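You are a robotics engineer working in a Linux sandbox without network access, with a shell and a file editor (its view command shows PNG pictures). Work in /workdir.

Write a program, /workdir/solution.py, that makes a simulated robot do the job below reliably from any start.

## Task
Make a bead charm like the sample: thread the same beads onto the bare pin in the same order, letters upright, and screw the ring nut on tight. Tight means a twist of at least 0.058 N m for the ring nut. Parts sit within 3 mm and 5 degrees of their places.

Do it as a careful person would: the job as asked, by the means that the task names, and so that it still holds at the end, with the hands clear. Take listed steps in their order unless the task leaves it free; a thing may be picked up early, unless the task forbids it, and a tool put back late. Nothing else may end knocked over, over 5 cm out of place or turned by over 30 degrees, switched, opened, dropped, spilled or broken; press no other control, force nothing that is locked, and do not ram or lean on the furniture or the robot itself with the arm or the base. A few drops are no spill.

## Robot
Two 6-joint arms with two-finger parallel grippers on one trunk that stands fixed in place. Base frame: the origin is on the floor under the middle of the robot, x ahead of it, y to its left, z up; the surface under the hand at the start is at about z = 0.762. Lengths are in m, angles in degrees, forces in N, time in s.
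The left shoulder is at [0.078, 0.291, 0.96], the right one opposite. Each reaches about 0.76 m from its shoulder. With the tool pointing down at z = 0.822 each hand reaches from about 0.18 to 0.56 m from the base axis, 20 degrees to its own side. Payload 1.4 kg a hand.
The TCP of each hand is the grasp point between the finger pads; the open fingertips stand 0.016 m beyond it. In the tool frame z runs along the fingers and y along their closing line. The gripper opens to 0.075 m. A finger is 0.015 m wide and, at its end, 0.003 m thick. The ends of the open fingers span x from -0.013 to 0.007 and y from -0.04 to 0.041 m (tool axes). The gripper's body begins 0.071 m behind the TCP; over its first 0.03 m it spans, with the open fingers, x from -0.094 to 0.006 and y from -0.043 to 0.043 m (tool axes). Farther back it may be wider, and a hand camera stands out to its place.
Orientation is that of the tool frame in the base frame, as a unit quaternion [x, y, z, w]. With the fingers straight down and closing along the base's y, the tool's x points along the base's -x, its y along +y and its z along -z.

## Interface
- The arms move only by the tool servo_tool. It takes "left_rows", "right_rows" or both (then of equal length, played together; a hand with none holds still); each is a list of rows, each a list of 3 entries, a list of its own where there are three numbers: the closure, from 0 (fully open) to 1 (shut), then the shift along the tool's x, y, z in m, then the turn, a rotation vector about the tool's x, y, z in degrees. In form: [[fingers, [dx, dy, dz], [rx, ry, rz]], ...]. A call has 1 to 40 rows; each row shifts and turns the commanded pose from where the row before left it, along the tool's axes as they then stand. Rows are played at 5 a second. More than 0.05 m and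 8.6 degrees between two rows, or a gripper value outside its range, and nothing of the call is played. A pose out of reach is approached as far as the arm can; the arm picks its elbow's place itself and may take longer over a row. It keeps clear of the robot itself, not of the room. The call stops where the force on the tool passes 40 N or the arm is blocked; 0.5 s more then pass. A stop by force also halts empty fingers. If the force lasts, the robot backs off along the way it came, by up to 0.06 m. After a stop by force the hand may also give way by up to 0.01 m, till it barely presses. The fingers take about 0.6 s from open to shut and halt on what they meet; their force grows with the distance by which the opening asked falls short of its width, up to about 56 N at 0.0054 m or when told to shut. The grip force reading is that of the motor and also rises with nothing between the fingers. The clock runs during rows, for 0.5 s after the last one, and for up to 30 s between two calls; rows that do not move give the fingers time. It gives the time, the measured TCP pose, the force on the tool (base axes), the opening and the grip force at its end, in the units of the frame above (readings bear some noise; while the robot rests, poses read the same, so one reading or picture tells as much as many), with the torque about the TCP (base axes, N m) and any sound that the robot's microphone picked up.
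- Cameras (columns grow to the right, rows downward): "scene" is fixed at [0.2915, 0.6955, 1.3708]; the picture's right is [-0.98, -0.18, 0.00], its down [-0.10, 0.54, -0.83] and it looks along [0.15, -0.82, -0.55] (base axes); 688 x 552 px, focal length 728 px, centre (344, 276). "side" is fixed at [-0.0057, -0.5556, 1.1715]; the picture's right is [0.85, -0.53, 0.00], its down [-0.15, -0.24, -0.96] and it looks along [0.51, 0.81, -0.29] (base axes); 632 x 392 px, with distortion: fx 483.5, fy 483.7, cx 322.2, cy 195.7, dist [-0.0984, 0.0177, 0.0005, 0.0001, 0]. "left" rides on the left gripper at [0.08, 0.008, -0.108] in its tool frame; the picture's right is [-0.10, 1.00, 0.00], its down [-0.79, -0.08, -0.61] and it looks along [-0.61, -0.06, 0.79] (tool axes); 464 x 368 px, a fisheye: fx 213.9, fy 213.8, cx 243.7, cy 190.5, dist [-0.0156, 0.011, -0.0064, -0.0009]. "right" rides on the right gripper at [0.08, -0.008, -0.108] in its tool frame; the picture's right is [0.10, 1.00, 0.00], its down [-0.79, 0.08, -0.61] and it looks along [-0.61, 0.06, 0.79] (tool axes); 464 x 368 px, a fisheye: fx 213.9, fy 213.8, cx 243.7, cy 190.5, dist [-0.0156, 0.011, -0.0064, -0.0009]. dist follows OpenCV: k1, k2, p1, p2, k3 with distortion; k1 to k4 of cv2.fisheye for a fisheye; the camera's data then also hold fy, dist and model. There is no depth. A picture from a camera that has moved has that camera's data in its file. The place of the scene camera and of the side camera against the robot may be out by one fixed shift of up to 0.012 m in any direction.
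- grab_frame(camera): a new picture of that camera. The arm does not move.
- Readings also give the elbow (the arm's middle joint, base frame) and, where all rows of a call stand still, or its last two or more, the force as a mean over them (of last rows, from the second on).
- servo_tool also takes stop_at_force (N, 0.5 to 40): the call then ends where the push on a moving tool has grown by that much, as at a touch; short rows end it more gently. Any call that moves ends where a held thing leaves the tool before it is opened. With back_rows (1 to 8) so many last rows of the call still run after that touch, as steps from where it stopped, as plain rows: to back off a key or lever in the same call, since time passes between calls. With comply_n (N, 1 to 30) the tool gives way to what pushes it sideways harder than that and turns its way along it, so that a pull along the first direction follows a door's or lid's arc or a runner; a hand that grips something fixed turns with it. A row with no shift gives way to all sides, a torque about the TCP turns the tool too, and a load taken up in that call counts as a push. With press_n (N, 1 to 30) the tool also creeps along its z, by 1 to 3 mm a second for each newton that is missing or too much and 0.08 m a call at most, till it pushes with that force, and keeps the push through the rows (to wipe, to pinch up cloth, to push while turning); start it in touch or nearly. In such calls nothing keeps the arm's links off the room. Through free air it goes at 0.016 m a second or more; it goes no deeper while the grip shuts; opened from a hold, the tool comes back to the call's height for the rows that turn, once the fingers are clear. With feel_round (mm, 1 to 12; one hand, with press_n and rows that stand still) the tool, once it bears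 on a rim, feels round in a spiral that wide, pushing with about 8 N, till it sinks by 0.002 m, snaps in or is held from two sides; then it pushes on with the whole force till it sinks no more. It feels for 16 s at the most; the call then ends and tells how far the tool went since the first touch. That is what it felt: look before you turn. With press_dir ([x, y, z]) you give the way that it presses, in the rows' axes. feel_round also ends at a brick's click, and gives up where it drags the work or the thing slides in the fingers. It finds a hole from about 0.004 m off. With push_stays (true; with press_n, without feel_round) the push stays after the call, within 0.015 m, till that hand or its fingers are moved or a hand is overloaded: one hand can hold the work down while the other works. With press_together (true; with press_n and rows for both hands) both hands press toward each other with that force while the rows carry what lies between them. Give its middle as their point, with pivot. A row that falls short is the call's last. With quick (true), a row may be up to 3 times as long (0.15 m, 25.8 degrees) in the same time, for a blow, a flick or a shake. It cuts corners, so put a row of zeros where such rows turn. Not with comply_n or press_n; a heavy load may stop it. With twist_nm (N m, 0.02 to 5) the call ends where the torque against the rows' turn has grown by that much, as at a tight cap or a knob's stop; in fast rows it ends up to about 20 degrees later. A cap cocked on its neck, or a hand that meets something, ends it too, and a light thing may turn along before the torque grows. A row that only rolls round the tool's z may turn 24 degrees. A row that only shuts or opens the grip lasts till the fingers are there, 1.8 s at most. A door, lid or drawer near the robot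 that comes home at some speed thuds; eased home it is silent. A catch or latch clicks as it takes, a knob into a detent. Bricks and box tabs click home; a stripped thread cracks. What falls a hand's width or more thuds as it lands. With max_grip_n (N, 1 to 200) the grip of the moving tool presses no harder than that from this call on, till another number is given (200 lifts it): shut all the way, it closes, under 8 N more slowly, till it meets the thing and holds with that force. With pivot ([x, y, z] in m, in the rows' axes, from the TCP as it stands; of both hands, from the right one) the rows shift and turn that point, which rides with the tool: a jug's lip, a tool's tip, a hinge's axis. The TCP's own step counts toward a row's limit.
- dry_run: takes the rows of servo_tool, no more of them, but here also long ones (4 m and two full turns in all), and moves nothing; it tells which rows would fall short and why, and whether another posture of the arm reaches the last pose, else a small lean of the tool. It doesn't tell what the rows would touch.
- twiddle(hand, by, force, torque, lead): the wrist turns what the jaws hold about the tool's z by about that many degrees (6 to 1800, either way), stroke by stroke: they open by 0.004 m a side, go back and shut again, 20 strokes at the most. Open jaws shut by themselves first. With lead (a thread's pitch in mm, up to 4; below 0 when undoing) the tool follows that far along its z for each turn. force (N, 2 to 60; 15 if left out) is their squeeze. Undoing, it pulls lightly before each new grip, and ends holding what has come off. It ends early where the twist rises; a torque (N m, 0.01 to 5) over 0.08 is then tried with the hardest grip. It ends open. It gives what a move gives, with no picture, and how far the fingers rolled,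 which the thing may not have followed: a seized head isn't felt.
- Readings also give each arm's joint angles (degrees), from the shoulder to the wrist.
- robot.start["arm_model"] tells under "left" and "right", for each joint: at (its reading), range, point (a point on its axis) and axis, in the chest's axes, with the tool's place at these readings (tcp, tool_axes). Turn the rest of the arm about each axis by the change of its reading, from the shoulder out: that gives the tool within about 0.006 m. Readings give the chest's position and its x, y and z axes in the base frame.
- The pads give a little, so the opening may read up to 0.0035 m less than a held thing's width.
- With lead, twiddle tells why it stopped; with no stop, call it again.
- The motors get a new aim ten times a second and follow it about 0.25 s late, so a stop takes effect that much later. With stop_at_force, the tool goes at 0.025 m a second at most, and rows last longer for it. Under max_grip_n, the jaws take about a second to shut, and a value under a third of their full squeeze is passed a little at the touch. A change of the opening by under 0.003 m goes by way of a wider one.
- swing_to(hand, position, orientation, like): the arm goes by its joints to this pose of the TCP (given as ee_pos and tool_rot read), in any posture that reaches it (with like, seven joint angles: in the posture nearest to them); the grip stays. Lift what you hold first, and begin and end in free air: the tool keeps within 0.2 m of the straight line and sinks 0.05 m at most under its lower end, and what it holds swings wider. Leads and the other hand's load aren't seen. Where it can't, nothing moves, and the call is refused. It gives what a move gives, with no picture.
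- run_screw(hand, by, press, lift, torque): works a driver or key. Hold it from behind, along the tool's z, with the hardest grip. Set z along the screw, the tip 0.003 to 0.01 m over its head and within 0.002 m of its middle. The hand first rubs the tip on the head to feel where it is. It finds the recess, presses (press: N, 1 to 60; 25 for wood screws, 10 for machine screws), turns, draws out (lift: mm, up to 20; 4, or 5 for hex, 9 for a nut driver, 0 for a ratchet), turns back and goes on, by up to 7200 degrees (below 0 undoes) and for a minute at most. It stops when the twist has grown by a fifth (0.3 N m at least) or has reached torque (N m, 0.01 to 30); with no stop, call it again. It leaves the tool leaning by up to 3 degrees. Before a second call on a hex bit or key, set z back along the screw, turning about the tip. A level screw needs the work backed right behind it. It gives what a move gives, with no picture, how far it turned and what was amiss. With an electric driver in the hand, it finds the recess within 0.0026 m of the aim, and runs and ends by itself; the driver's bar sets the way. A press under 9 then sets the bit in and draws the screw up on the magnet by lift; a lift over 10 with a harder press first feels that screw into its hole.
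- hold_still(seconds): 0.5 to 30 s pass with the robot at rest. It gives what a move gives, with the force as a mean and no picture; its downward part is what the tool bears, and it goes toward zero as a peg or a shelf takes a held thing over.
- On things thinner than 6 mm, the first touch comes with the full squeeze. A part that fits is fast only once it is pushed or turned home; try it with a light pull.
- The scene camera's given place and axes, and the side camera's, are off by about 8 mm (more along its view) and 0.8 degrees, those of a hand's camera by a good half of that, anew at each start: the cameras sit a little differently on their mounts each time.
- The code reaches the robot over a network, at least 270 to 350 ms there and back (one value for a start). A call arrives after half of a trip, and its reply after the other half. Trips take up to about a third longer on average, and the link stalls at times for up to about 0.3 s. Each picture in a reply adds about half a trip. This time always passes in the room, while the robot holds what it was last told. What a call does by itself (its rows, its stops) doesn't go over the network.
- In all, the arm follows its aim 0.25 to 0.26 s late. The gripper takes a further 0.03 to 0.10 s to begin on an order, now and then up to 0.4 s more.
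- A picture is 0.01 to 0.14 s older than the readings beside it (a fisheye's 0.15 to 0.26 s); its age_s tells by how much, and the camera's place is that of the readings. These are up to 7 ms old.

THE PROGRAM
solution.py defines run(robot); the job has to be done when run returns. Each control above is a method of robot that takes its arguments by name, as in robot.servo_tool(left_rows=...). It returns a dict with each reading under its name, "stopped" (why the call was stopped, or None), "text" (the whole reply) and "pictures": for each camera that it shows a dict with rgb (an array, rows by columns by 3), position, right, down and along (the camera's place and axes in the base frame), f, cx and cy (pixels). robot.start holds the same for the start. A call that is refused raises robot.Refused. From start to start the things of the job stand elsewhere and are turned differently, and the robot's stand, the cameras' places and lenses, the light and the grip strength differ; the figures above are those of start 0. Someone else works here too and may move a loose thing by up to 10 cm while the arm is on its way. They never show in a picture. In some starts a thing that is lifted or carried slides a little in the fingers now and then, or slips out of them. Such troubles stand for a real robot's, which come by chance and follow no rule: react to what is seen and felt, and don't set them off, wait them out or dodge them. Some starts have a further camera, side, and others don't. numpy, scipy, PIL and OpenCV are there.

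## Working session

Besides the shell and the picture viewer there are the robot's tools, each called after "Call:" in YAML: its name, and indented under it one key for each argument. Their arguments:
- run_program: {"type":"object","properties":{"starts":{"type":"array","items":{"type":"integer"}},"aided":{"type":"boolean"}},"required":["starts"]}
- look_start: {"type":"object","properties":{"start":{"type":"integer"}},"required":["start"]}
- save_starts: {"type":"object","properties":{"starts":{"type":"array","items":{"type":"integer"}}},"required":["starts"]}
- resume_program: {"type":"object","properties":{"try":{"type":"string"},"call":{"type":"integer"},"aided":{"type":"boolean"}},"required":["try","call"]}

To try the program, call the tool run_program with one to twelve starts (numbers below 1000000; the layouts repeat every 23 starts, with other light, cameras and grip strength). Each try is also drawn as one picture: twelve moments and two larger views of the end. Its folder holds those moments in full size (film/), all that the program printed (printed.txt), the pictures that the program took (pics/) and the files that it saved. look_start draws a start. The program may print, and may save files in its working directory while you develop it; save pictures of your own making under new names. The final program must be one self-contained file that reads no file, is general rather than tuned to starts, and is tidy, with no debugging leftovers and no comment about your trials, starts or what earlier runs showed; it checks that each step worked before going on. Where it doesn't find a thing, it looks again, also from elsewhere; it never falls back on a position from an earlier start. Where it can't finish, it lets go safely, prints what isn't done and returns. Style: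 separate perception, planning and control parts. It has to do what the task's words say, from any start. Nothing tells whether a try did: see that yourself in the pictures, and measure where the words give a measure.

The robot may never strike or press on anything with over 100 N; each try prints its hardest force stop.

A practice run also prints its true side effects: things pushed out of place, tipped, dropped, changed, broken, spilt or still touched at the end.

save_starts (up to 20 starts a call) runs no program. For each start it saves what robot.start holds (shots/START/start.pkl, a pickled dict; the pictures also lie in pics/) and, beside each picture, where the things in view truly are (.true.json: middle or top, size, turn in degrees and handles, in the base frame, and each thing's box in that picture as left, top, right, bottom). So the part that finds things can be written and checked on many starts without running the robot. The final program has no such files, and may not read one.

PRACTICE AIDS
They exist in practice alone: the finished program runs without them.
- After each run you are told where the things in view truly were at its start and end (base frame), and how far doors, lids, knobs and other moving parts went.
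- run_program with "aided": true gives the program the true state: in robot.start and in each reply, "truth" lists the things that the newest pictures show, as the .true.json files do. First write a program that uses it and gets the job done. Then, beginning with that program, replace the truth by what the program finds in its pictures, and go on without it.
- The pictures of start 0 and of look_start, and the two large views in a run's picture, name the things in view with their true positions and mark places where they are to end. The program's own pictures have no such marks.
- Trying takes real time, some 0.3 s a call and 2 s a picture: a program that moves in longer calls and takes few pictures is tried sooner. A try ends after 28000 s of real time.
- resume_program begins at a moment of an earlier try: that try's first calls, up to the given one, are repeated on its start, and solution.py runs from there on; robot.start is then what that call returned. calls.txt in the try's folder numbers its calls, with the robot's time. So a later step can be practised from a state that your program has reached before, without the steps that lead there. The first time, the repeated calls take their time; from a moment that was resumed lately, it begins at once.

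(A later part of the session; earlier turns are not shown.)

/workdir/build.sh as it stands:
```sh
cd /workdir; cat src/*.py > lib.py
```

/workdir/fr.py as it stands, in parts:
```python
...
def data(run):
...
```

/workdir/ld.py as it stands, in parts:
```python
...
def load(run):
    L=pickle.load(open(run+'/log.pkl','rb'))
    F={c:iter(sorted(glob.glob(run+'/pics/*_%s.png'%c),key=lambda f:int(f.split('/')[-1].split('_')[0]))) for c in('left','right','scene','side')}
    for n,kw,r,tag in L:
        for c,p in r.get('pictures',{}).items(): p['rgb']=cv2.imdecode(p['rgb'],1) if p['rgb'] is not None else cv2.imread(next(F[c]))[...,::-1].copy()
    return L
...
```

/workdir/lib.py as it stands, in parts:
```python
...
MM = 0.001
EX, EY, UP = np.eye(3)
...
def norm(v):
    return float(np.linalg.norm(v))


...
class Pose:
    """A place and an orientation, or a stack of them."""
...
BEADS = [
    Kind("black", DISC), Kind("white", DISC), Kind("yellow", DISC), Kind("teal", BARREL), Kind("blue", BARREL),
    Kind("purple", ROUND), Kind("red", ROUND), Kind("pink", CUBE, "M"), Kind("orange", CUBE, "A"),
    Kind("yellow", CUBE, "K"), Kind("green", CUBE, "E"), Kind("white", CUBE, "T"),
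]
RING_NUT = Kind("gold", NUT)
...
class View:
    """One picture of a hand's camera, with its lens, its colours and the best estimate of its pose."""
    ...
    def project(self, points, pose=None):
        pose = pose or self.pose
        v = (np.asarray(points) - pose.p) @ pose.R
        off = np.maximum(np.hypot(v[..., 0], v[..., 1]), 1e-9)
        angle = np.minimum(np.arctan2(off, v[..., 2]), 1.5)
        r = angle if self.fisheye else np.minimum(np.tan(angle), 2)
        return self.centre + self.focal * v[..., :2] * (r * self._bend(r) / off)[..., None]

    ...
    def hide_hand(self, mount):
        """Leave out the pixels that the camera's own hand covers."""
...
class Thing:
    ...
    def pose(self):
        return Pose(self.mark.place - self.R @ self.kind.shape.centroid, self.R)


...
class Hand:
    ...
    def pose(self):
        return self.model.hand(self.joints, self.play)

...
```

```bash
cd /workdir && cat src/60_job.py
```

```text
# ======================================================================================
# The job
# ======================================================================================

class Unfinished(Exception):
    """The job can't be finished."""


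class Job:
    # For the left hand: x, y, azimuth, lean and finger opening; the varied openings serve to calibrate the camera
    SURVEY = [(0.30, 0.28, -10, 10, 75 * MM), (0.30, 0.10, -20, 14, 30 * MM), (0.42, 0.08, -5, 35, 75 * MM),
              (0.38, 0.15, 30, 32, 10 * MM), (0.46, 0.30, -5, 35, 50 * MM), (0.44, 0.28, -65, 35, 75 * MM)]
    WIDE_SURVEY = [(0.28, 0.20, -50, 10, FULL_OPENING), (0.36, 0.05, -40, 20, FULL_OPENING), (0.50, 0.10, -10, 25, FULL_OPENING),
                   (0.42, 0.20, 50, 20, FULL_OPENING), (0.42, 0.38, 20, 20, FULL_OPENING), (0.30, 0.36, 60, 15, FULL_OPENING)]
    ATTEMPTS, PECKS, STROKES = 10, 16, 45
    CARRY_GRIP, TWIST_GRIP = 25, 12

    def __init__(self, robot):
        self.robot, self.scene = robot, Scene()
        self.hands = [Hand(robot, side, self.scene.gauge) for side in SIDES]
        self.arms = [hand.model for hand in self.hands]
        self.hits, self.last_seen, self.tried_grasps = {hand: [] for hand in self.hands}, {}, []
        self.order, self.is_tight = None, False

    def do(self):
        self.survey()
        for kind in self.order:
            self.add(kind)
            self.scene.stack.append(kind)
        self.tighten(self.add(RING_NUT))
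        self.check_charm()

    # ---- Getting about

    def hand_of(self, arm):
        return self.hands[self.arms.index(arm)]

    def other(self, hand):
        return self.hands[hand is self.hands[0]]

    def obstacles(self):
        """All that stands in the way just now."""
        return Obstacles(self.scene, postures={hand.model: hand.joints for hand in self.hands})

    def travel(self, hand, joints):
        route = [joints]
        if self.scene.clutter is not None:
            opening = max(hand.opening, FULL_OPENING * (1 - hand.closure))
            route = plan_route(hand.model, self.obstacles(), hand.joints, joints, opening, hand.load.ball if hand.load else None)
        self.heed(hand.travel(route))
        if norm(hand.pose.p - hand.model.hand(joints).p) > 30 * MM:
            raise Setback("the arm was held back")

    @staticmethod
    def heed(stopped):
        if stopped:
            raise Setback(stopped)

    def park(self, hand):
        joints = resting_joints(hand.model)
        if np.abs(hand.joints - joints).max() > 6:
            self.travel(hand, joints)

    def go(self, hand, pose):
        """Take a hand to a pose, with the other hand out of the way."""
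        self.park(self.other(hand))
        self.travel(hand, hand.model.joints(pose))

    def look(self, hand):
        shot = hand.shoot()
        self.scene.take_in([shot])
        hand.play = shot.play
        return shot

    # ---- Looking round

    def sweep(self, hand, stations):
        shots, side = [], SIDES[hand.side]
        for x, y, azimuth, lean, opening in stations:
            hand.aim_fingers(opening)
            self.go(hand, Pose(np.array([x, side * y, CRUISE_Z]), tool_frame(side * azimuth, lean)))
            shots.append(hand.shoot())
        return shots

    def look_at(self, point, slope, count):
        """Shots of a point from several sides."""
        shots = []
        for arm, pose in islice(plan_views(self.arms, Obstacles(self.scene), point, slope), count):
            hand = self.hand_of(arm)
            hand.aim_fingers(FULL_OPENING)
            self.go(hand, pose)
            shots.append(self.look(hand))
        return shots

    def survey(self):
        """Calibrate the cameras, find the pin and the parts, and read the sample."""
        scene, shots = self.scene, []
        for hand in self.hands:
            if hand.pose.p[2] < CRUISE_Z - 30 * MM:
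                self.heed(hand.move(Pose(np.r_[hand.pose.p[:2], CRUISE_Z], tool_frame(hand.joints[0], 32))))
        for hand in self.hands:
            own = self.sweep(hand, self.SURVEY)
            hand.model.mount = fit_mount([shot.view for shot in own], hand.model.mount)
            for shot in own:
                shot.refresh()
            shots += own
        if not scene.survey(shots):
            shots += [shot for hand in self.hands for shot in self.sweep(hand, self.WIDE_SURVEY)]
            if not scene.survey(shots):
                raise Unfinished("the bare pin wasn't found")
        order, evidence = read_stack([shot.view for shot in shots], scene.sample)
        if evidence < 0.1 or len(set(order)) < len(order):
            shots += self.look_at(scene.sample + STACK_LENGTH / 2 * UP, 25, 3)
            scene.sample = find_sample([shot.view for shot in shots])
            order, evidence = read_stack([shot.view for shot in shots], scene.sample)
        if evidence < -0.1:
            raise Unfinished("the sample couldn't be read")
        self.order = order

    def locate(self, kind):
        """A part on the table; if none is known, it is sought where it last was, and then everywhere."""
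        searches = [lambda: self.look_at(self.last_seen[kind], 55, 3)] * (kind in self.last_seen)
        searches += [lambda stations=stations: [shot for hand in self.hands for shot in self.sweep(hand, stations)]
                     for stations in (self.SURVEY, self.WIDE_SURVEY)]
        for search in searches:
            if self.scene.find(kind):
                break
            shots = search()
            self.scene.take_in(shots)
            self.scene.discover(shots, 2)
            if not self.scene.find(kind):
                self.scene.discover(shots, 1, [HUES[kind.colour]])
        if not self.scene.find(kind):
            raise Unfinished(f"the {kind} wasn't found")
        return self.scene.find(kind)

    # ---- Picking up and putting down

    def approach(self, kind):
        """Bring a hand over a part, and make sure there of what it is and how it lies."""
        scene, grasp = self.scene, None
        for _ in range(self.ATTEMPTS):
            thing = self.locate(kind)
            self.last_seen[kind] = thing.mark.place
            grasp = grasp or plan_grasp(self.arms, scene, thing, None, self.tried_grasps)
            hand = self.hand_of(grasp.arm)
            hand.aim_fingers(grasp.opening)
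            self.tried_grasps.append(grasp)
            self.go(hand, grasp.pose.shifted(LOOK_HEIGHT * UP))
            shot = self.look(hand)
            scene.inspect(shot, thing)
            if thing is not scene.find(kind):
                scene.discover([shot], 1, [thing.hue])
                grasp = None
                continue
            hand.play = shot.play
            planned = self.tried_grasps.pop()
            grasp = plan_grasp(self.arms, scene, thing, planned, self.tried_grasps)
            if planned.likeness(grasp.arm, grasp.pose) > 0.2:
                self.tried_grasps.append(grasp)
                return hand, thing, grasp
        raise Setback(f"no steady view of the {kind}")

    def follow_up(self, hand, thing):
        shot = self.look(hand)
        shows = self.scene.follow_up(shot, thing)
        hand.play = shot.play
        return shows

    def pick(self, kind):
        hand, thing, grasp = self.approach(kind)
        hand.aim_fingers(grasp.opening)
        self.heed(hand.move(grasp.pose.shifted(NEAR_HEIGHT * UP), speed=0.5))
        hand.nudge(np.zeros(3), grasp.pose.p + NEAR_HEIGHT * UP, 1.5 * MM, 3 * MM)
        if not self.follow_up(hand, thing) and sight_costs(hand.model, Obstacles(self.scene, thing), hand.pose[None], thing.pose.p) < 2:
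            raise Setback(f"the {kind} is no longer between the fingers")
        grasp = grasp.brought_to(thing)
        self.heed(hand.move(grasp.pose.shifted(2 * MM * UP), speed=0.2))
        hand.nudge(np.zeros(3), grasp.pose.p + MM * UP, 1.5 * MM, 2 * MM)
        self.follow_up(hand, thing)
        grasp = grasp.brought_to(thing)
        hand.nudge(np.zeros(3), grasp.pose.p, 1.2 * MM, 1.0 * MM)
        if hand.bears_down and hand.pose.p[2] - grasp.pose.p[2] > (1 + len(self.tried_grasps)) * MM:
            raise Setback(f"the fingers can't get down to the {kind}")
        hand.ease_off()
        hand.set_fingers(0, rows=6, max_grip_n=self.CARRY_GRIP)
        hand.load = Load(kind, gripped(kind.shape, hand.pose.inverse() @ thing.pose), grasp)
        self.scene.things.remove(thing)
        self.check_load(hand)
        self.heed(hand.move(hand.pose.shifted(50 * MM * UP), speed=0.5))
        self.check_load(hand, doubt_turn=True)
        self.tried_grasps.clear()
        return hand

    def check_load(self, hand, doubt_turn=False):
        """See how the load sits in the fingers now; gives the shot."""
        if not hand.holds:
            raise Setback(f"the {hand.load.kind} isn't held as it should be")
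        load, shot = hand.load, hand.shoot()
        if load.grasp.is_square:
            load.inside = right_way_up(load.kind.shape, see_held(shot, load.kind, load.inside, doubt_turn))
        return shot

    def let_go(self, hand):
        """Open the fingers and lift them clear."""
        hand.set_fingers(max(hand.load.grasp.opening, hand.opening + 8 * MM))
        hand.load = None
        hand.move(hand.pose.shifted(40 * MM * UP), speed=0.5)

    def set_down(self, hand):
        load, scene = hand.load, self.scene
        pose = plan_set_down(hand.model, scene, load.kind.shape, load.inside, hand.pose.p)
        self.go(hand, pose.shifted(LOOK_HEIGHT * UP))
        self.look(hand)
        self.heed(hand.move(pose.shifted(4 * MM * UP), speed=0.3))
        hand.nudge(np.zeros(3), pose.p, 5 * MM, MM)
        scene.note_put_down(load.kind, hand.pose @ load.inside)
        self.let_go(hand)

    def recover(self):
        """Get the hands empty and clear after a setback."""
        for hand in self.hands:
            if hand.load:
                self.last_seen[hand.load.kind] = np.r_[hand.pose.p[:2], Scene.BEAD_Z]
            if hand.load and hand.opening > 2 * MM and hand.pose.p[2] > TABLE_Z + 35 * MM:
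                hand.move(hand.pose.shifted(30 * MM * UP), speed=0.3)
                try:
                    self.set_down(hand)
                except Setback:
                    pass
            if hand.load:
                self.let_go(hand)
            elif hand.pose.p[2] < CRUISE_Z - 60 * MM:
                hand.move(hand.pose.shifted(30 * MM * UP), speed=0.5)

    # ---- Threading

    def add(self, kind):
        """Get one more part onto the pin."""
        was_at_pin = None
        for _ in range(self.ATTEMPTS):
            try:
                if was_at_pin and self.is_on_pin(was_at_pin, kind):
                    return was_at_pin
                was_at_pin, hand = None, self.pick(kind)
                if not hand.load.grasp.is_square or self.plan_threading(hand)[1] > REGRASP_COST + 8:
                    self.set_down(hand)
                    continue
                self.bring_to_pin(hand)
                was_at_pin = hand
                self.thread(hand)
                if kind is RING_NUT:
                    self.start_nut(hand)
                    return hand
                self.drop_bead(hand)
            except Setback:
                if was_at_pin and was_at_pin.load and was_at_pin.holds:
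                    was_at_pin = None
                self.recover()
        raise Unfinished(f"the {kind} couldn't be put on the pin")

    def plan_threading(self, hand):
        scene, load = self.scene, hand.load
        return plan_threading(hand.model, Obstacles(scene, scene.tip), scene.tip.place, load.kind.shape, load.inside)

    def hover(self, hand, azimuth, height, reach=5 * MM):
        """Hold the load upright over the pin and look at both; tells whether the pin showed."""
        self.heed(hand.move(hover_pose(hand.load, self.scene.tip.place + height * UP, azimuth), speed=0.6))
        shot = self.check_load(hand)
        self.scene.take_in([shot])
        return self.settle_on_pin(hand, shot, reach)

    def settle_on_pin(self, hand, shot, reach):
        shows = self.scene.sight_tip(shot, reach)
        self.scene.gauge.adjust([shot], (20, 8, 4))
        hand.play = shot.play
        return shows

    def depth_on_pin(self, hand):
        """How far the load's foot is below the pin's tip."""
        shot = self.check_load(hand)
        if hand.load.kind is RING_NUT:
            self.settle_on_pin(hand, shot, 7 * MM)
        return self.scene.tip.place[2] - hand.pose.apply(hand.load.foot)[2]

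    def bring_to_pin(self, hand):
        """Carry the load over the pin; a hand that is new there first looks at the tip from both sides."""
        pose, _ = self.plan_threading(hand)
        self.go(hand, pose.shifted(35 * MM * UP))
        for swing in (0,) if self.hits[hand] else (35, -35, 0):
            self.hover(hand, azimuth_of(pose) + swing, 20 * MM, 9 * MM)

    def thread(self, hand):
        """Set the load down on the pin's tip, a little elsewhere each time, until the pin goes into its hole."""
        scene, load, azimuth = self.scene, hand.load, azimuth_of(hand.pose)
        search = HoleSearch(azimuth, self.hits[hand])
        for _ in range(self.PECKS):
            if not self.hover(hand, azimuth, 13 * MM) and not self.hover(hand, azimuth, 20 * MM, 10 * MM):
                raise Setback("the pin's tip doesn't show")
            hand.nudge(load.foot, scene.tip.place + search.best() + 6 * MM * UP, 0.6 * MM, 2.5 * MM)
            tried = hand.pose.apply(load.foot) - scene.tip.place
            hand.sink(load.foot, PIN_TIP_Z - 8 * MM)
            if self.has_entered(hand):
                self.hits[hand].append(tried)
                return
            search.missed(tried)
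        raise Setback("the pin doesn't go into the hole")

    def has_entered(self, hand):
        """Whether the pin is in the load's hole; a bead is then lowered far enough to be let go."""
        depth = self.depth_on_pin(hand)
        if hand.load.kind is RING_NUT or depth < 2.5 * MM:
            return depth > 2.5 * MM
        for _ in range(2):
            if depth < THREAD_LENGTH - 2 * MM:
                hand.sink(hand.load.foot, PIN_TIP_Z - THREAD_LENGTH - MM)
                depth = self.depth_on_pin(hand)
        return depth > 7 * MM and norm((hand.pose.apply(hand.load.foot) - self.scene.tip.place)[:2]) < 9 * MM

    def jog(self, hand, width):
        """Tap a bead from both sides, to free it from the shoulder below the pin's thread."""
        middle, opening = hand.pose, hand.opening
        hand.set_fingers(width + 3 * MM, rows=2)
        for side in (1, -1, 0):
            hand.move(middle.shifted(side * 4 * MM * middle.R[:, 1]), speed=0.1)
        hand.set_fingers(opening, rows=2)

    def drop_bead(self, hand):
        """Let a threaded bead slide down the pin."""
        kind, tip = hand.load.kind, self.scene.tip.place
        hand.set_fingers(hand.load.grasp.opening)
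        for _ in range(5):
            view = hand.shoot().view
            if stack_evidence([view], kind, tip - THREAD_LENGTH * UP) < 0.05 or find_pin_tip(view, tip, 4 * MM)[1] > 0.7:
                break
            self.jog(hand, kind.shape.width)
        self.last_seen[kind] = np.r_[tip[:2], Scene.BEAD_Z]
        self.let_go(hand)

    def is_on_pin(self, hand, kind):
        """Look whether a part that has left the hand now sits on top of the stack."""
        scene = self.scene
        azimuth = heading(scene.tip.place - hand.linkage.base)
        self.go(hand, Pose(scene.tip.place + 40 * MM * UP - 55 * MM * level(azimuth), tool_frame(azimuth, 22)))
        shot = self.look(hand)
        if kind is RING_NUT:
            scene.nut_height = NUT_SET_Z
            if scene.see_nut(shot) is None:
                scene.nut_height = None
            return bool(scene.nut_height)
        return (stack_evidence([shot.view], kind, scene.stack_top) > 0.1
                or stack_evidence([shot.view for shot in self.look_at(scene.stack_top, 30, 2)], kind, scene.stack_top) > 0)

    # ---- The nut

    def ring(self):
        return np.r_[self.scene.tip.place[:2], self.scene.nut_height] + RING_MIDDLE

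    def twist(self, hand, by, speed, torque):
        """Turn the hand clockwise about the pin; gives why it stopped early, or None."""
        angles = -np.linspace(0, by, 30)[1:]
        swings = Pose(self.ring() + np.outer(angles / 360, THREAD_PITCH * UP), turn(UP, angles))
        poses = swings @ hand.pose.shifted(-self.ring())
        return hand.follow(hand.model.joints(poses), speed=speed, twist_nm=torque)

    def start_nut(self, hand):
        """Turn the nut onto the thread as far as the wrist goes before letting go of it."""
        self.scene.nut_height = NUT_SET_Z
        low, _ = plan_strokes(hand.model, Obstacles(self.scene, self.scene.tip), self.ring())
        self.twist(hand, np.clip(azimuth_of(hand.pose) - low, 5, 45), 0.5, 0.15)
        hand.set_fingers(STROKE_OPENING)
        hand.load = None

    def face_ring(self, hand, azimuth):
        """Swing the open hand round the nut and look; gives the azimuth, modulo 180, of the ring's plane."""
        hand.follow(hand.model.joints(stroke_pose(self.ring(), np.linspace(azimuth_of(hand.pose), azimuth, 30))))
        shot = self.look(hand)
        self.settle_on_pin(hand, shot, 5 * MM)
        ring = self.scene.see_nut(shot)
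        if ring is None:
            raise Unfinished("the nut doesn't show on the pin")
        return ring

    def tighten(self, hand):
        """Turn the nut stroke by stroke, until it sits on the beads and twice stands up to the twist."""
        low, high = plan_strokes(hand.model, Obstacles(self.scene, self.scene.tip), self.ring())
        ring, wary, refusals = self.face_ring(hand, high), 0, 0
        for _ in range(self.STROKES):
            lag = (ring - high + 15) % 180 - 15
            start = high if lag < 60 or (lag < 100 and not wary) else high + lag - 180
            if abs(azimuth_of(hand.pose) - start) > 8:
                ring = self.face_ring(hand, start)
            hand.nudge(np.zeros(3), stroke_pose(self.ring(), azimuth_of(hand.pose)).p, 1.2 * MM, 1.5 * MM)
            hand.set_fingers(0, rows=5, max_grip_n=self.TWIST_GRIP)
            gripping, start = hand.opening > 2 * MM, azimuth_of(hand.pose)
            stopped = self.twist(hand, min(start - low, 40 if wary else 180), 0.25 if wary else 0.6, 0.2 if wary else 0.15)
            end, opening = azimuth_of(hand.pose), hand.opening
            hand.set_fingers(STROKE_OPENING, rows=3)
            before, ring = ring, self.face_ring(hand, high)
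            advance = (before - ring + 30) % 180 - 30
            balked = "torque" in (stopped or "") or wrap(advance - (start - end), 180) < -25
            refusals = refusals + 1 if gripping and wary and balked and advance < 25 else 0
            wary = 3 if balked else max(wary - 1, 0)
            if refusals >= 2 and self.scene.nut_height + NUT.foot[2] < self.scene.stack_top[2] + 2.5 * MM:
                self.is_tight = True
                break
        hand.move(hand.pose.shifted(50 * MM * UP), speed=0.5)
        if not self.is_tight:
            raise Unfinished("the nut didn't come tight")

    # ---- The end

    def check_charm(self):
        foot = np.r_[self.scene.tip.place[:2], PIN_FOOT_Z]
        made, _ = read_stack([shot.view for shot in self.look_at(foot + STACK_LENGTH / 2 * UP, 25, 2)], foot)
        if made != self.order:
            raise Unfinished("the charm doesn't look like the sample: " + ", ".join(map(str, made)))

    def clear_hands(self):
        for hand in self.hands:
            try:
                self.park(hand)
            except Setback as setback:
                print(f"The {hand.side} hand stopped short of its resting place: {setback}")

    def undone(self):
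        if self.order is None:
            return ["the whole charm"]
        steps = [f"put on the {kind}" for kind in self.order[len(self.scene.stack):] + [RING_NUT] * (not self.scene.nut_height)]
        return steps + ["tighten the nut"] * (not self.is_tight)


def run(robot):
    job = Job(robot)
    try:
        job.do()
        print("The charm is made and its nut is tight.")
    except (Unfinished, Setback, robot.Refused) as trouble:
        job.recover()
        print(f"Stopped: {trouble}. Not done: {'; '.join(job.undone()) or 'the final check'}.")
    job.clear_hands()
```

```bash
cd /workdir && cat ld.py ed.py nb.sh pv2.py && cat > wd.py <<'EOF'
import pickle, glob, numpy as np, cv2
from lib import *
np.set_printoptions(precision=2, suppress=True, linewidth=170)
KINDS = BEADS + [RING_NUT]
def records(pat='runs/024_start*/data.pkl'):
    out = []
    for f in sorted(glob.glob(pat)):
        for d in pickle.load(open(f, 'rb')):
            d['run'] = f.split('/')[1]; out.append(d)
    return out
def views(d):
    vs = []
    for (cp, cR, mp, mR, op), pic in zip(d['cams'], d['pics']):
        v = View(dict(pic, rgb=cv2.imdecode(pic['rgb'], cv2.IMREAD_COLOR)), op); v.pose = Pose(cp, cR); v.mount = Pose(mp, mR); v.hide_hand(v.mount); vs.append(v)
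    return vs
def crop(v, point, half=40, zoom=6):
    c = np.round(v.project(point)).astype(int); im = cv2.copyMakeBorder(np.uint8(v.rgb), 200, 200, 200, 200, 0)
    im = im[c[1] + 200 - half:c[1] + 200 + half, c[0] + 200 - half:c[0] + 200 + half]
    im = cv2.resize(im, None, fx=zoom, fy=zoom, interpolation=cv2.INTER_CUBIC)
    return im, (lambda pts: (v.project(pts) - (c - half) + 0.5) * zoom - 0.5)
def sheet(ims, cols, name='v/a.png'):
    ims = [i[::-1, ::-1] for i in ims]
    while len(ims) % cols: ims.append(np.zeros_like(ims[0]))
    cv2.imwrite(name, np.vstack([np.hstack(ims[k:k + cols]) for k in range(0, len(ims), cols)])[..., ::-1])
if __name__ == '__main__':
    R = records(); print(len(R))
    for i, d in enumerate(R): print(i, d['run'], KINDS[d['kind']], d['opening'])
    ims = [crop(views(d)[1], d['tip'] + 10 * MM * UP, 40, 4)[0] for d in R[2::3]]
    sheet(ims, 5)
EOF
sh build.sh; python3 wd.py | awk 'NR%3==1'
```

```text
import glob,pickle,cv2,numpy as np
def load(run):
    L=pickle.load(open(run+'/log.pkl','rb'))
    F={c:iter(sorted(glob.glob(run+'/pics/*_%s.png'%c),key=lambda f:int(f.split('/')[-1].split('_')[0]))) for c in('left','right','scene','side')}
    for n,kw,r,tag in L:
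        for c,p in r.get('pictures',{}).items(): p['rgb']=cv2.imdecode(p['rgb'],1) if p['rgb'] is not None else cv2.imread(next(F[c]))[...,::-1].copy()
    return L
import glob
from lib import *
np.set_printoptions(precision=2,suppress=True,linewidth=170)
RUNS=sorted(glob.glob('runs/005_*')+glob.glob('runs/006_*'),key=lambda r:int(r.split('start')[1]))
def raw(run):
    "start reply, [(side, picture, last reply, tag, truth)]"
    L=load(run); last=L[0][2]; out=[]; T={t['name']:t for t in last.get('truth',[])}
    for n,kw,r,tag in L[1:]:
        if 'left_ee_pos' in r: last=r
        for t in r.get('truth',[]) or []: T[t['name']]=t
        for c,p in r.get('pictures',{}).items(): out.append((c,p,last,tag,dict(T)))
    return L[0][2],out
def _p(path): return path if '/' in path else '/workdir/src/'+path+('' if path.endswith('.py') else '.py')
def sub(path, a, b, n=1):
    path=_p(path); s=open(path).read(); assert s.count(a)>=1, (path,a); open(path,'w').write(s.replace(a,b) if n==0 else s.replace(a,b,n))
def between(path, a, b, new):
    path=_p(path); s=open(path).read(); i=s.index(a); j=s.index(b,i) if b else len(s); open(path,'w').write(s[:i]+new+s[j:])
# brief notes: one line per part
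for r in "$@"; do echo "#### $r"; awk '
/^==/{if(l)print l; l=$2" "$3":"; next}
/^ plan/{p=" "$2$4"/"$6"/c"$10; if($NF<0.5)p=p"(B"$NF")"; if(p!=lp)l=l p; lp=p; next}
/^  follow False/{l=l" FOLLOW-FAIL"; next}
/^  held/{if($2=="UNSEEN")l=l" unseen"; else {split($2,a,","); if(a[1]^2+a[3]^2>4||$4>3)l=l" slid("$2",a"$4","$8")"}; next}
/^  hover/{if($4!="True")l=l" notip"; e=$8; next}
/^  aim/{if(!(seen[NR-1]))l=l" ["e"]"; next}
/^   depth/{l=l" "int($2+.5)"/"int($4); next}
/^  stack/{l=l" s"$2; next}
/^  ring|^  twist|^  follow|^ range/{next}
{l=l" <"$0">"}
END{print l}' runs/$r/notes.txt; done
"""pv2.py run:i,j,k run:... [crop]: chosen pictures"""
import sys; from ld import *; from mont import mont
ims=[]; crop='crop' in sys.argv
for a in sys.argv[1:]:
    if ':' not in a: continue
    run,idx=a.split(':'); st,P=raw('runs/'+run)
    for i in map(int,idx.split(',')):
        c,p,r,tag,T=P[i]; im=p['rgb'][::-1,::-1,::-1].copy()
        if crop: im=cv2.resize(im[120:250,155:285],None,fx=2,fy=2,interpolation=cv2.INTER_CUBIC)
        cv2.putText(im,'%s %d %s'%(run[-2:],i,tag[-16:]),(2,12),0,.4,(0,255,0)); ims.append(im)
mont(ims,5 if crop else 3,'v/a.png')
54
2 024_start0 white disc bead 0.0246
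5 024_start0 orange letter bead 0.0173
8 024_start0 ring nut 0.0038
11 024_start10 orange letter bead 0.0175
14 024_start10 ring nut 0.0034
17 024_start14 teal barrel bead 0.0174
20 024_start14 purple round bead 0.0208
23 024_start17 teal barrel bead 0.018
26 024_start17 purple round bead 0.0206
29 024_start17 yellow letter bead 0.0177
32 024_start2 black disc bead 0.0243
35 024_start2 ring nut 0.0034
38 024_start6 black disc bead 0.0244
41 024_start6 green letter bead 0.0179
44 024_start6 ring nut 0.0033
47 024_start7 black disc bead 0.024
50 024_start7 green letter bead 0.0174
53 024_start7 ring nut 0.0036
```

View /workdir/v/a.png

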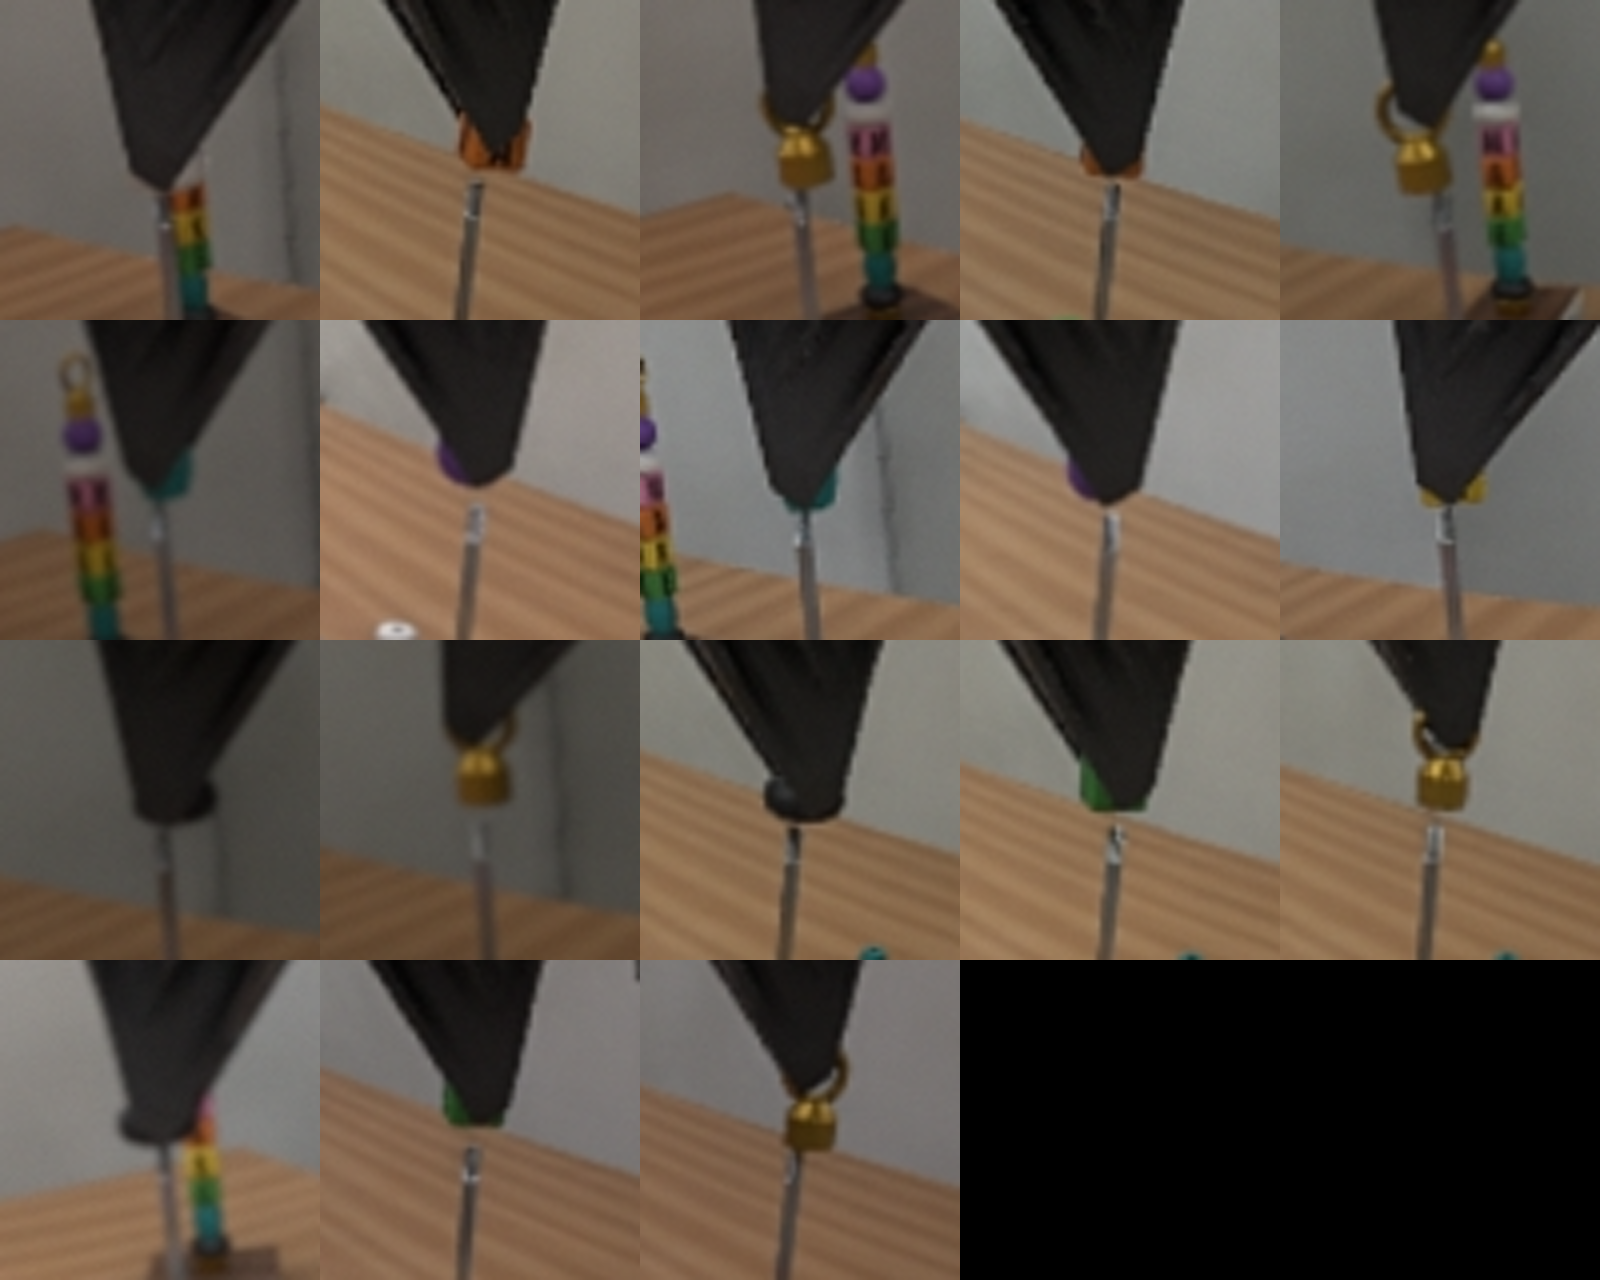

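```bash
cd /workdir && cat > w1.py <<'EOF'
from wd import *
R = records(); ims = []
for k in range(0, len(R), 3):
    a, b, c = (views(d)[1] for d in R[k:k + 3])
    ga, gc = (np.float32(v.rgb.mean(-1)) for v in (a, c))
    sh, _ = cv2.phaseCorrelate(ga[:150], gc[:150])
    print(k, R[k]['run'], 'shift %.2f %.2f' % sh, 'ratio', np.median(c.rgb[a.clear] / (a.rgb[a.clear] + 1e-3), axis=0), 'noise %.1f' % (1.48 * np.median(np.abs(ga - gc)[a.clear]) / 1.41), 'cam move', (a.pose.p - c.pose.p) * 1e3, 'dist %.0f' % (norm(a.pose.p - R[k]['tip']) * 1e3))
    if k % 2 == 0:
        ims.append(np.uint8(np.clip(128 + 3 * (c.rgb - a.rgb), 0, 255)))
sheet(ims, 3)
EOF
python3 w1.py
```

```text
0 024_start0 shift 0.13 0.16 ratio [0.96 0.96 0.96] noise 4.5 cam move [ 0.31 -0.09  3.56] dist 252
3 024_start0 shift -0.07 0.16 ratio [0.86 0.86 0.86] noise 17.8 cam move [ 0.09 -0.09 -0.35] dist 272
6 024_start0 shift 0.04 0.10 ratio [0.99 0.99 0.99] noise 1.4 cam move [-0.07 -0.04 -0.03] dist 253
9 024_start10 shift -0.07 0.07 ratio [0.99 0.99 0.99] noise 1.4 cam move [-0.26  0.25  0.09] dist 272
12 024_start10 shift 0.12 0.08 ratio [0.97 0.97 0.97] noise 3.8 cam move [0.22 0.34 0.46] dist 252
15 024_start14 shift 0.08 0.19 ratio [1.03 1.03 1.03] noise 3.1 cam move [ 0.79 -0.84  2.11] dist 273
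18 024_start14 shift -0.12 0.11 ratio [1.07 1.07 1.07] noise 8.0 cam move [-0.64  0.22 -1.52] dist 251
21 024_start17 shift 0.09 0.21 ratio [1.19 1.19 1.19] noise 21.0 cam move [ 0.52 -1.11 -0.18] dist 252
24 024_start17 shift -0.10 -0.03 ratio [1. 1. 1.] noise 1.0 cam move [ 0.56 -0.19  0.98] dist 252
27 024_start17 shift 0.08 0.20 ratio [1.11 1.11 1.11] noise 13.3 cam move [ 0.18 -0.16  0.37] dist 250
30 024_start2 shift 0.11 0.13 ratio [0.92 0.92 0.92] noise 7.7 cam move [-0.48 -1.35  0.36] dist 252
33 024_start2 shift 0.11 0.17 ratio [0.98 0.98 0.98] noise 2.4 cam move [-0.41 -0.04 -2.21] dist 249
36 024_start6 shift -0.07 0.27 ratio [0.96 0.97 0.96] noise 4.5 cam move [-0.29  0.56 -1.02] dist 269
39 024_start6 shift -0.09 0.16 ratio [0.98 0.98 0.98] noise 3.1 cam move [ 0.21  0.21 -0.11] dist 269
42 024_start6 shift -0.12 0.27 ratio [1.01 1.01 1.01] noise 1.0 cam move [ 0.07 -0.11  1.09] dist 269
45 024_start7 shift 0.04 0.20 ratio [0.97 0.97 0.97] noise 4.2 cam move [-0.58  0.44 -2.89] dist 268
48 024_start7 shift -0.19 0.22 ratio [0.92 0.92 0.92] noise 9.8 cam move [ 0.52  0.1  -0.11] dist 273
51 024_start7 shift -0.11 0.23 ratio [0.93 0.93 0.93] noise 8.4 cam move [ 0.49 -0.35  0.98] dist 268
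```

View /workdir/v/a.png

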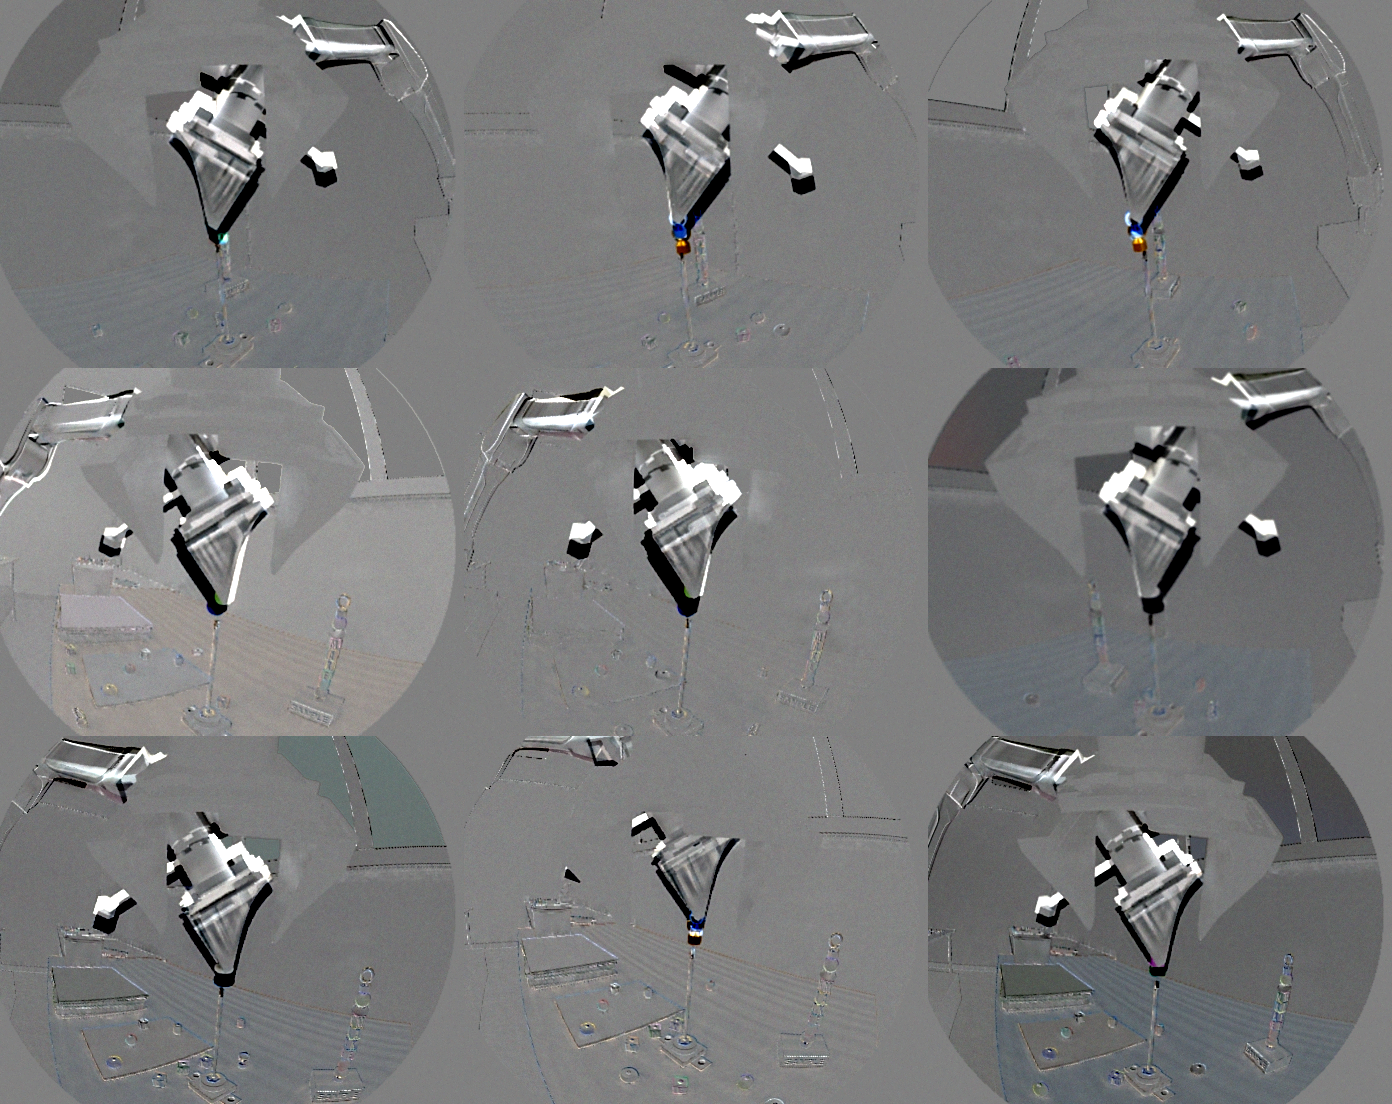

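```bash
cd /workdir && ls runs | tail -30 | tr '\n' ' '; sed -n '/== ring nut/,$p' runs/022_start4/notes.txt | cut -c1-150; echo; sed -n '/ range/,$p' runs/022_start13/notes.txt | cut -c1-150 | head -70
```

```text
021_start10 021_start2 022_start1 022_start11 022_start12 022_start13 022_start15 022_start19 022_start21 022_start22 022_start4 022_start5 022_start8 022_start9 023_start0 023_start10 023_start14 023_start16 023_start17 023_start2 023_start3 023_start6 023_start7 024_start0 024_start10 024_start14 024_start17 024_start2 024_start6 024_start7 == ring nut t 567.60 cpu 152
 plan L az -23 lean 35 eff 35 cost 0.1 at 383.4,-120.7,776.7 err -12.6,-6.7,-2.3 y157 t0 / y124 t0 B 0.70
 plan L az -57 lean 35 eff 35 cost 5.7 at 384.3,-120.1,779.5 err -11.7,-6.1,0.5 y-57 t0 / y124 t0 B 0.69
 plan L az -66 lean 35 eff 35 cost 1.1 at 384.8,-120.5,779.6 err -11.2,-6.5,0.6 y-66 t0 / y124 t0 B 0.63
  follow True err -11.2,-6.6,0.6 y-61 t0 B 0.66
  follow True err -11.7,-6.9,0.6 y-59 t0 B 0.81
  held 0.0,-0.1,0.0 turn 0 t1 / y120 t1 B 0.70 cost 201.0,201.0 ang 1 op 3.40
  hover -40 20 True clar 0.81 err 2.0,0.9,0.6 y142 t1
  hover -40 13 True clar 0.81 err 1.4,0.3,1.5 y142 t1
  aim 1.9
   depth -0.14 true 0.50 off -2.0,0.9 pin y-90 t1
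  hover -40 13 True clar 0.81 err 0.8,0.7,2.2 y142 t2
  aim 0.3
   depth 3.37 true 4.50 off 0.6,-0.8 pin y-90 t0
 range -116.0,44.0
  twist by 45 end -85 op 3.50 3.10 F 27.30 
 range -116.0,44.0
  ring az 44 ring 95 / 97 z 949.15 949.00 B 0.91
  twist by 160 end -116 op 3.30 3.30 F 23.10 
  ring az 44 ring 64 / 66 z 949.05 948.00 B 0.90
  twist by 160 end -116 op 3.90 3.90 F 11.10 
  ring az 44 ring 64 / 66 z 948.61 948.00 B 0.87
  twist by 160 end -116 op 3.80 3.80 F 12.70 
  ring az 44 ring 63 / 66 z 948.37 948.00 B 0.89
  twist by 160 end -116 op 3.40 3.40 F 13.10 
  ring az 44 ring 64 / 66 z 948.01 947.00 B 0.90
  twist by 160 end -116 op 3.50 3.50 F 12.90 
  ring az 44 ring 64 / 66 z 947.45 947.00 B 0.89
  twist by 160 end -116 op 3.60 3.60 F 13.10 
  ring az 44 ring 64 / 66 z 947.03 946.00 B 0.89
  twist by 160 end -116 op 4.00 4.00 F 12.70 
  ring az 44 ring 64 / 66 z 946.68 946.00 B 0.90
  twist by 160 end -116 op 3.40 3.40 F 12.70 
  ring az 44 ring 64 / 66 z 946.25 946.00 B 0.90
  twist by 160 end -116 op 3.70 3.70 F 12.80 
  ring az 44 ring 63 / 66 z 945.85 945.00 B 0.89
  twist by 160 end -116 op 4.00 4.00 F 12.80 
  ring az 44 ring 64 / 66 z 945.37 945.00 B 0.89
  twist by 160 end -116 op 3.70 3.70 F 12.40 
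  ring az 44 ring 64 / 66 z 944.96 944.00 B 0.90
  twist by 160 end -105 op 3.70 4.10 F 7.00 ): the torque grew by the amount asked; th
  ring az 44 ring 76 / 78 z 944.80 944.00 B 0.90
  twist by 40 end 5 op 12.00 18.70 F 14.70 
  ring az 44 ring 68 / 70 z 944.83 944.00 B 0.88
  twist by 40 end 5 op 10.80 16.80 F 15.10 
  ring az 44 ring 60 / 63 z 944.90 944.00 B 0.88
 > look_at
 read btEKAMwp 0.07
end t 1038.40 calls 497 cpu 196

 range -48.0,112.0
  twist by 45 end -15 op 19.80 19.80 F 25.70 
 range -48.0,112.0
  ring az 112 ring 74 / 78 z 949.21 949.00 B 0.79
  ring az 74 ring 78 / 78 z 949.24 949.00 B 0.90
  twist by 121 end -48 op 3.60 3.60 F 12.90 
  ring az 112 ring 130 / 135 z 949.48 949.00 B 0.87
  twist by 160 end -48 op 3.70 3.80 F 12.50 
  ring az 112 ring 130 / 135 z 949.23 948.00 B 0.77
  twist by 161 end 74 op 14.00 3.50 F 35.10 d): the held thing left the tool; the comm
  ring az 112 ring 169 / 76 z 948.85 948.00 B 0.77
  twist by 40 end 72 op 14.60 14.20 F 8.20 
  ring az 112 ring 107 / 53 z 949.39 948.00 B 0.28
  twist by 40 end 72 op 3.90 3.90 F 12.20 
  ring az 112 ring 139 / 75 z 949.42 948.00 B 0.70
  twist by 40 end 72 op 3.60 3.50 F 12.30 
  ring az 112 ring 152 / 75 z 949.88 948.00 B 0.26
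  twist by 40 end 72 op 3.50 3.50 F 12.90 
  ring az 112 ring 132 / 75 z 949.81 948.00 B 0.37
  twist by 40 end 71 op 3.80 3.80 F 12.90 
  ring az 112 ring 132 / 74 z 949.76 948.00 B 0.47
  twist by 40 end 71 op 3.70 3.70 F 12.70 
  ring az 112 ring 88 / 75 z 949.86 948.00 B 0.70
  ring az 88 ring 73 / 75 z 949.58 948.00 B 0.85
  twist by 40 end 48 op 4.00 4.00 F 13.30 
  ring az 112 ring 46 / 51 z 949.10 948.00 B 0.83
  ring az 46 ring 47 / 51 z 949.04 948.00 B 0.89
  twist by 40 end 6 op 3.50 3.50 F 12.60 
  ring az 112 ring 4 / 9 z 948.83 948.00 B 0.83
  twist by 160 end 66 op 19.90 3.50 F 14.00 d): the held thing left the tool; the comm
  ring az 112 ring 172 / 67 z 948.71 948.00 B 0.73
  twist by 40 end 72 op 4.40 3.80 F 11.30 
  ring az 112 ring 71 / 75 z 948.44 948.00 B 0.86
  ring az 71 ring 72 / 75 z 948.30 948.00 B 0.90
  twist by 40 end 31 op 3.60 3.60 F 13.10 
  ring az 112 ring 37 / 34 z 948.47 948.00 B 0.74
  ring az 37 ring 49 / 34 z 948.68 948.00 B 0.79
  twist by 40 end -4 op 3.60 3.60 F 12.40 
  ring az 112 ring 175 / 179 z 948.50 948.00 B 0.81
  twist by 160 end -49 op 3.60 3.60 F 12.90 
  ring az 112 ring 109 / 135 z 948.15 947.00 B 0.81
  twist by 161 end -48 op 14.20 13.30 F 9.10 
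  ring az 112 ring 170 / 155 z 946.88 947.00 B 0.26
  twist by 40 end 73 op 4.10 4.10 F 13.00 
  ring az 112 ring 150 / 76 z 947.82 947.00 B 0.36
  twist by 40 end 72 op 3.70 3.70 F 12.70 
  ring az 112 ring 146 / 75 z 948.34 947.00 B 0.70
  twist by 40 end 72 op 3.70 3.70 F 12.10 
  ring az 112 ring 150 / 75 z 948.37 947.00 B 0.64
  twist by 40 end 72 op 3.80 3.80 F 13.10 
!! face_ring Unfinished the nut doesn't show on the pin
 > recover
!! travel Setback the arm was held back
end t 1563.70 calls 942 cpu 292
```

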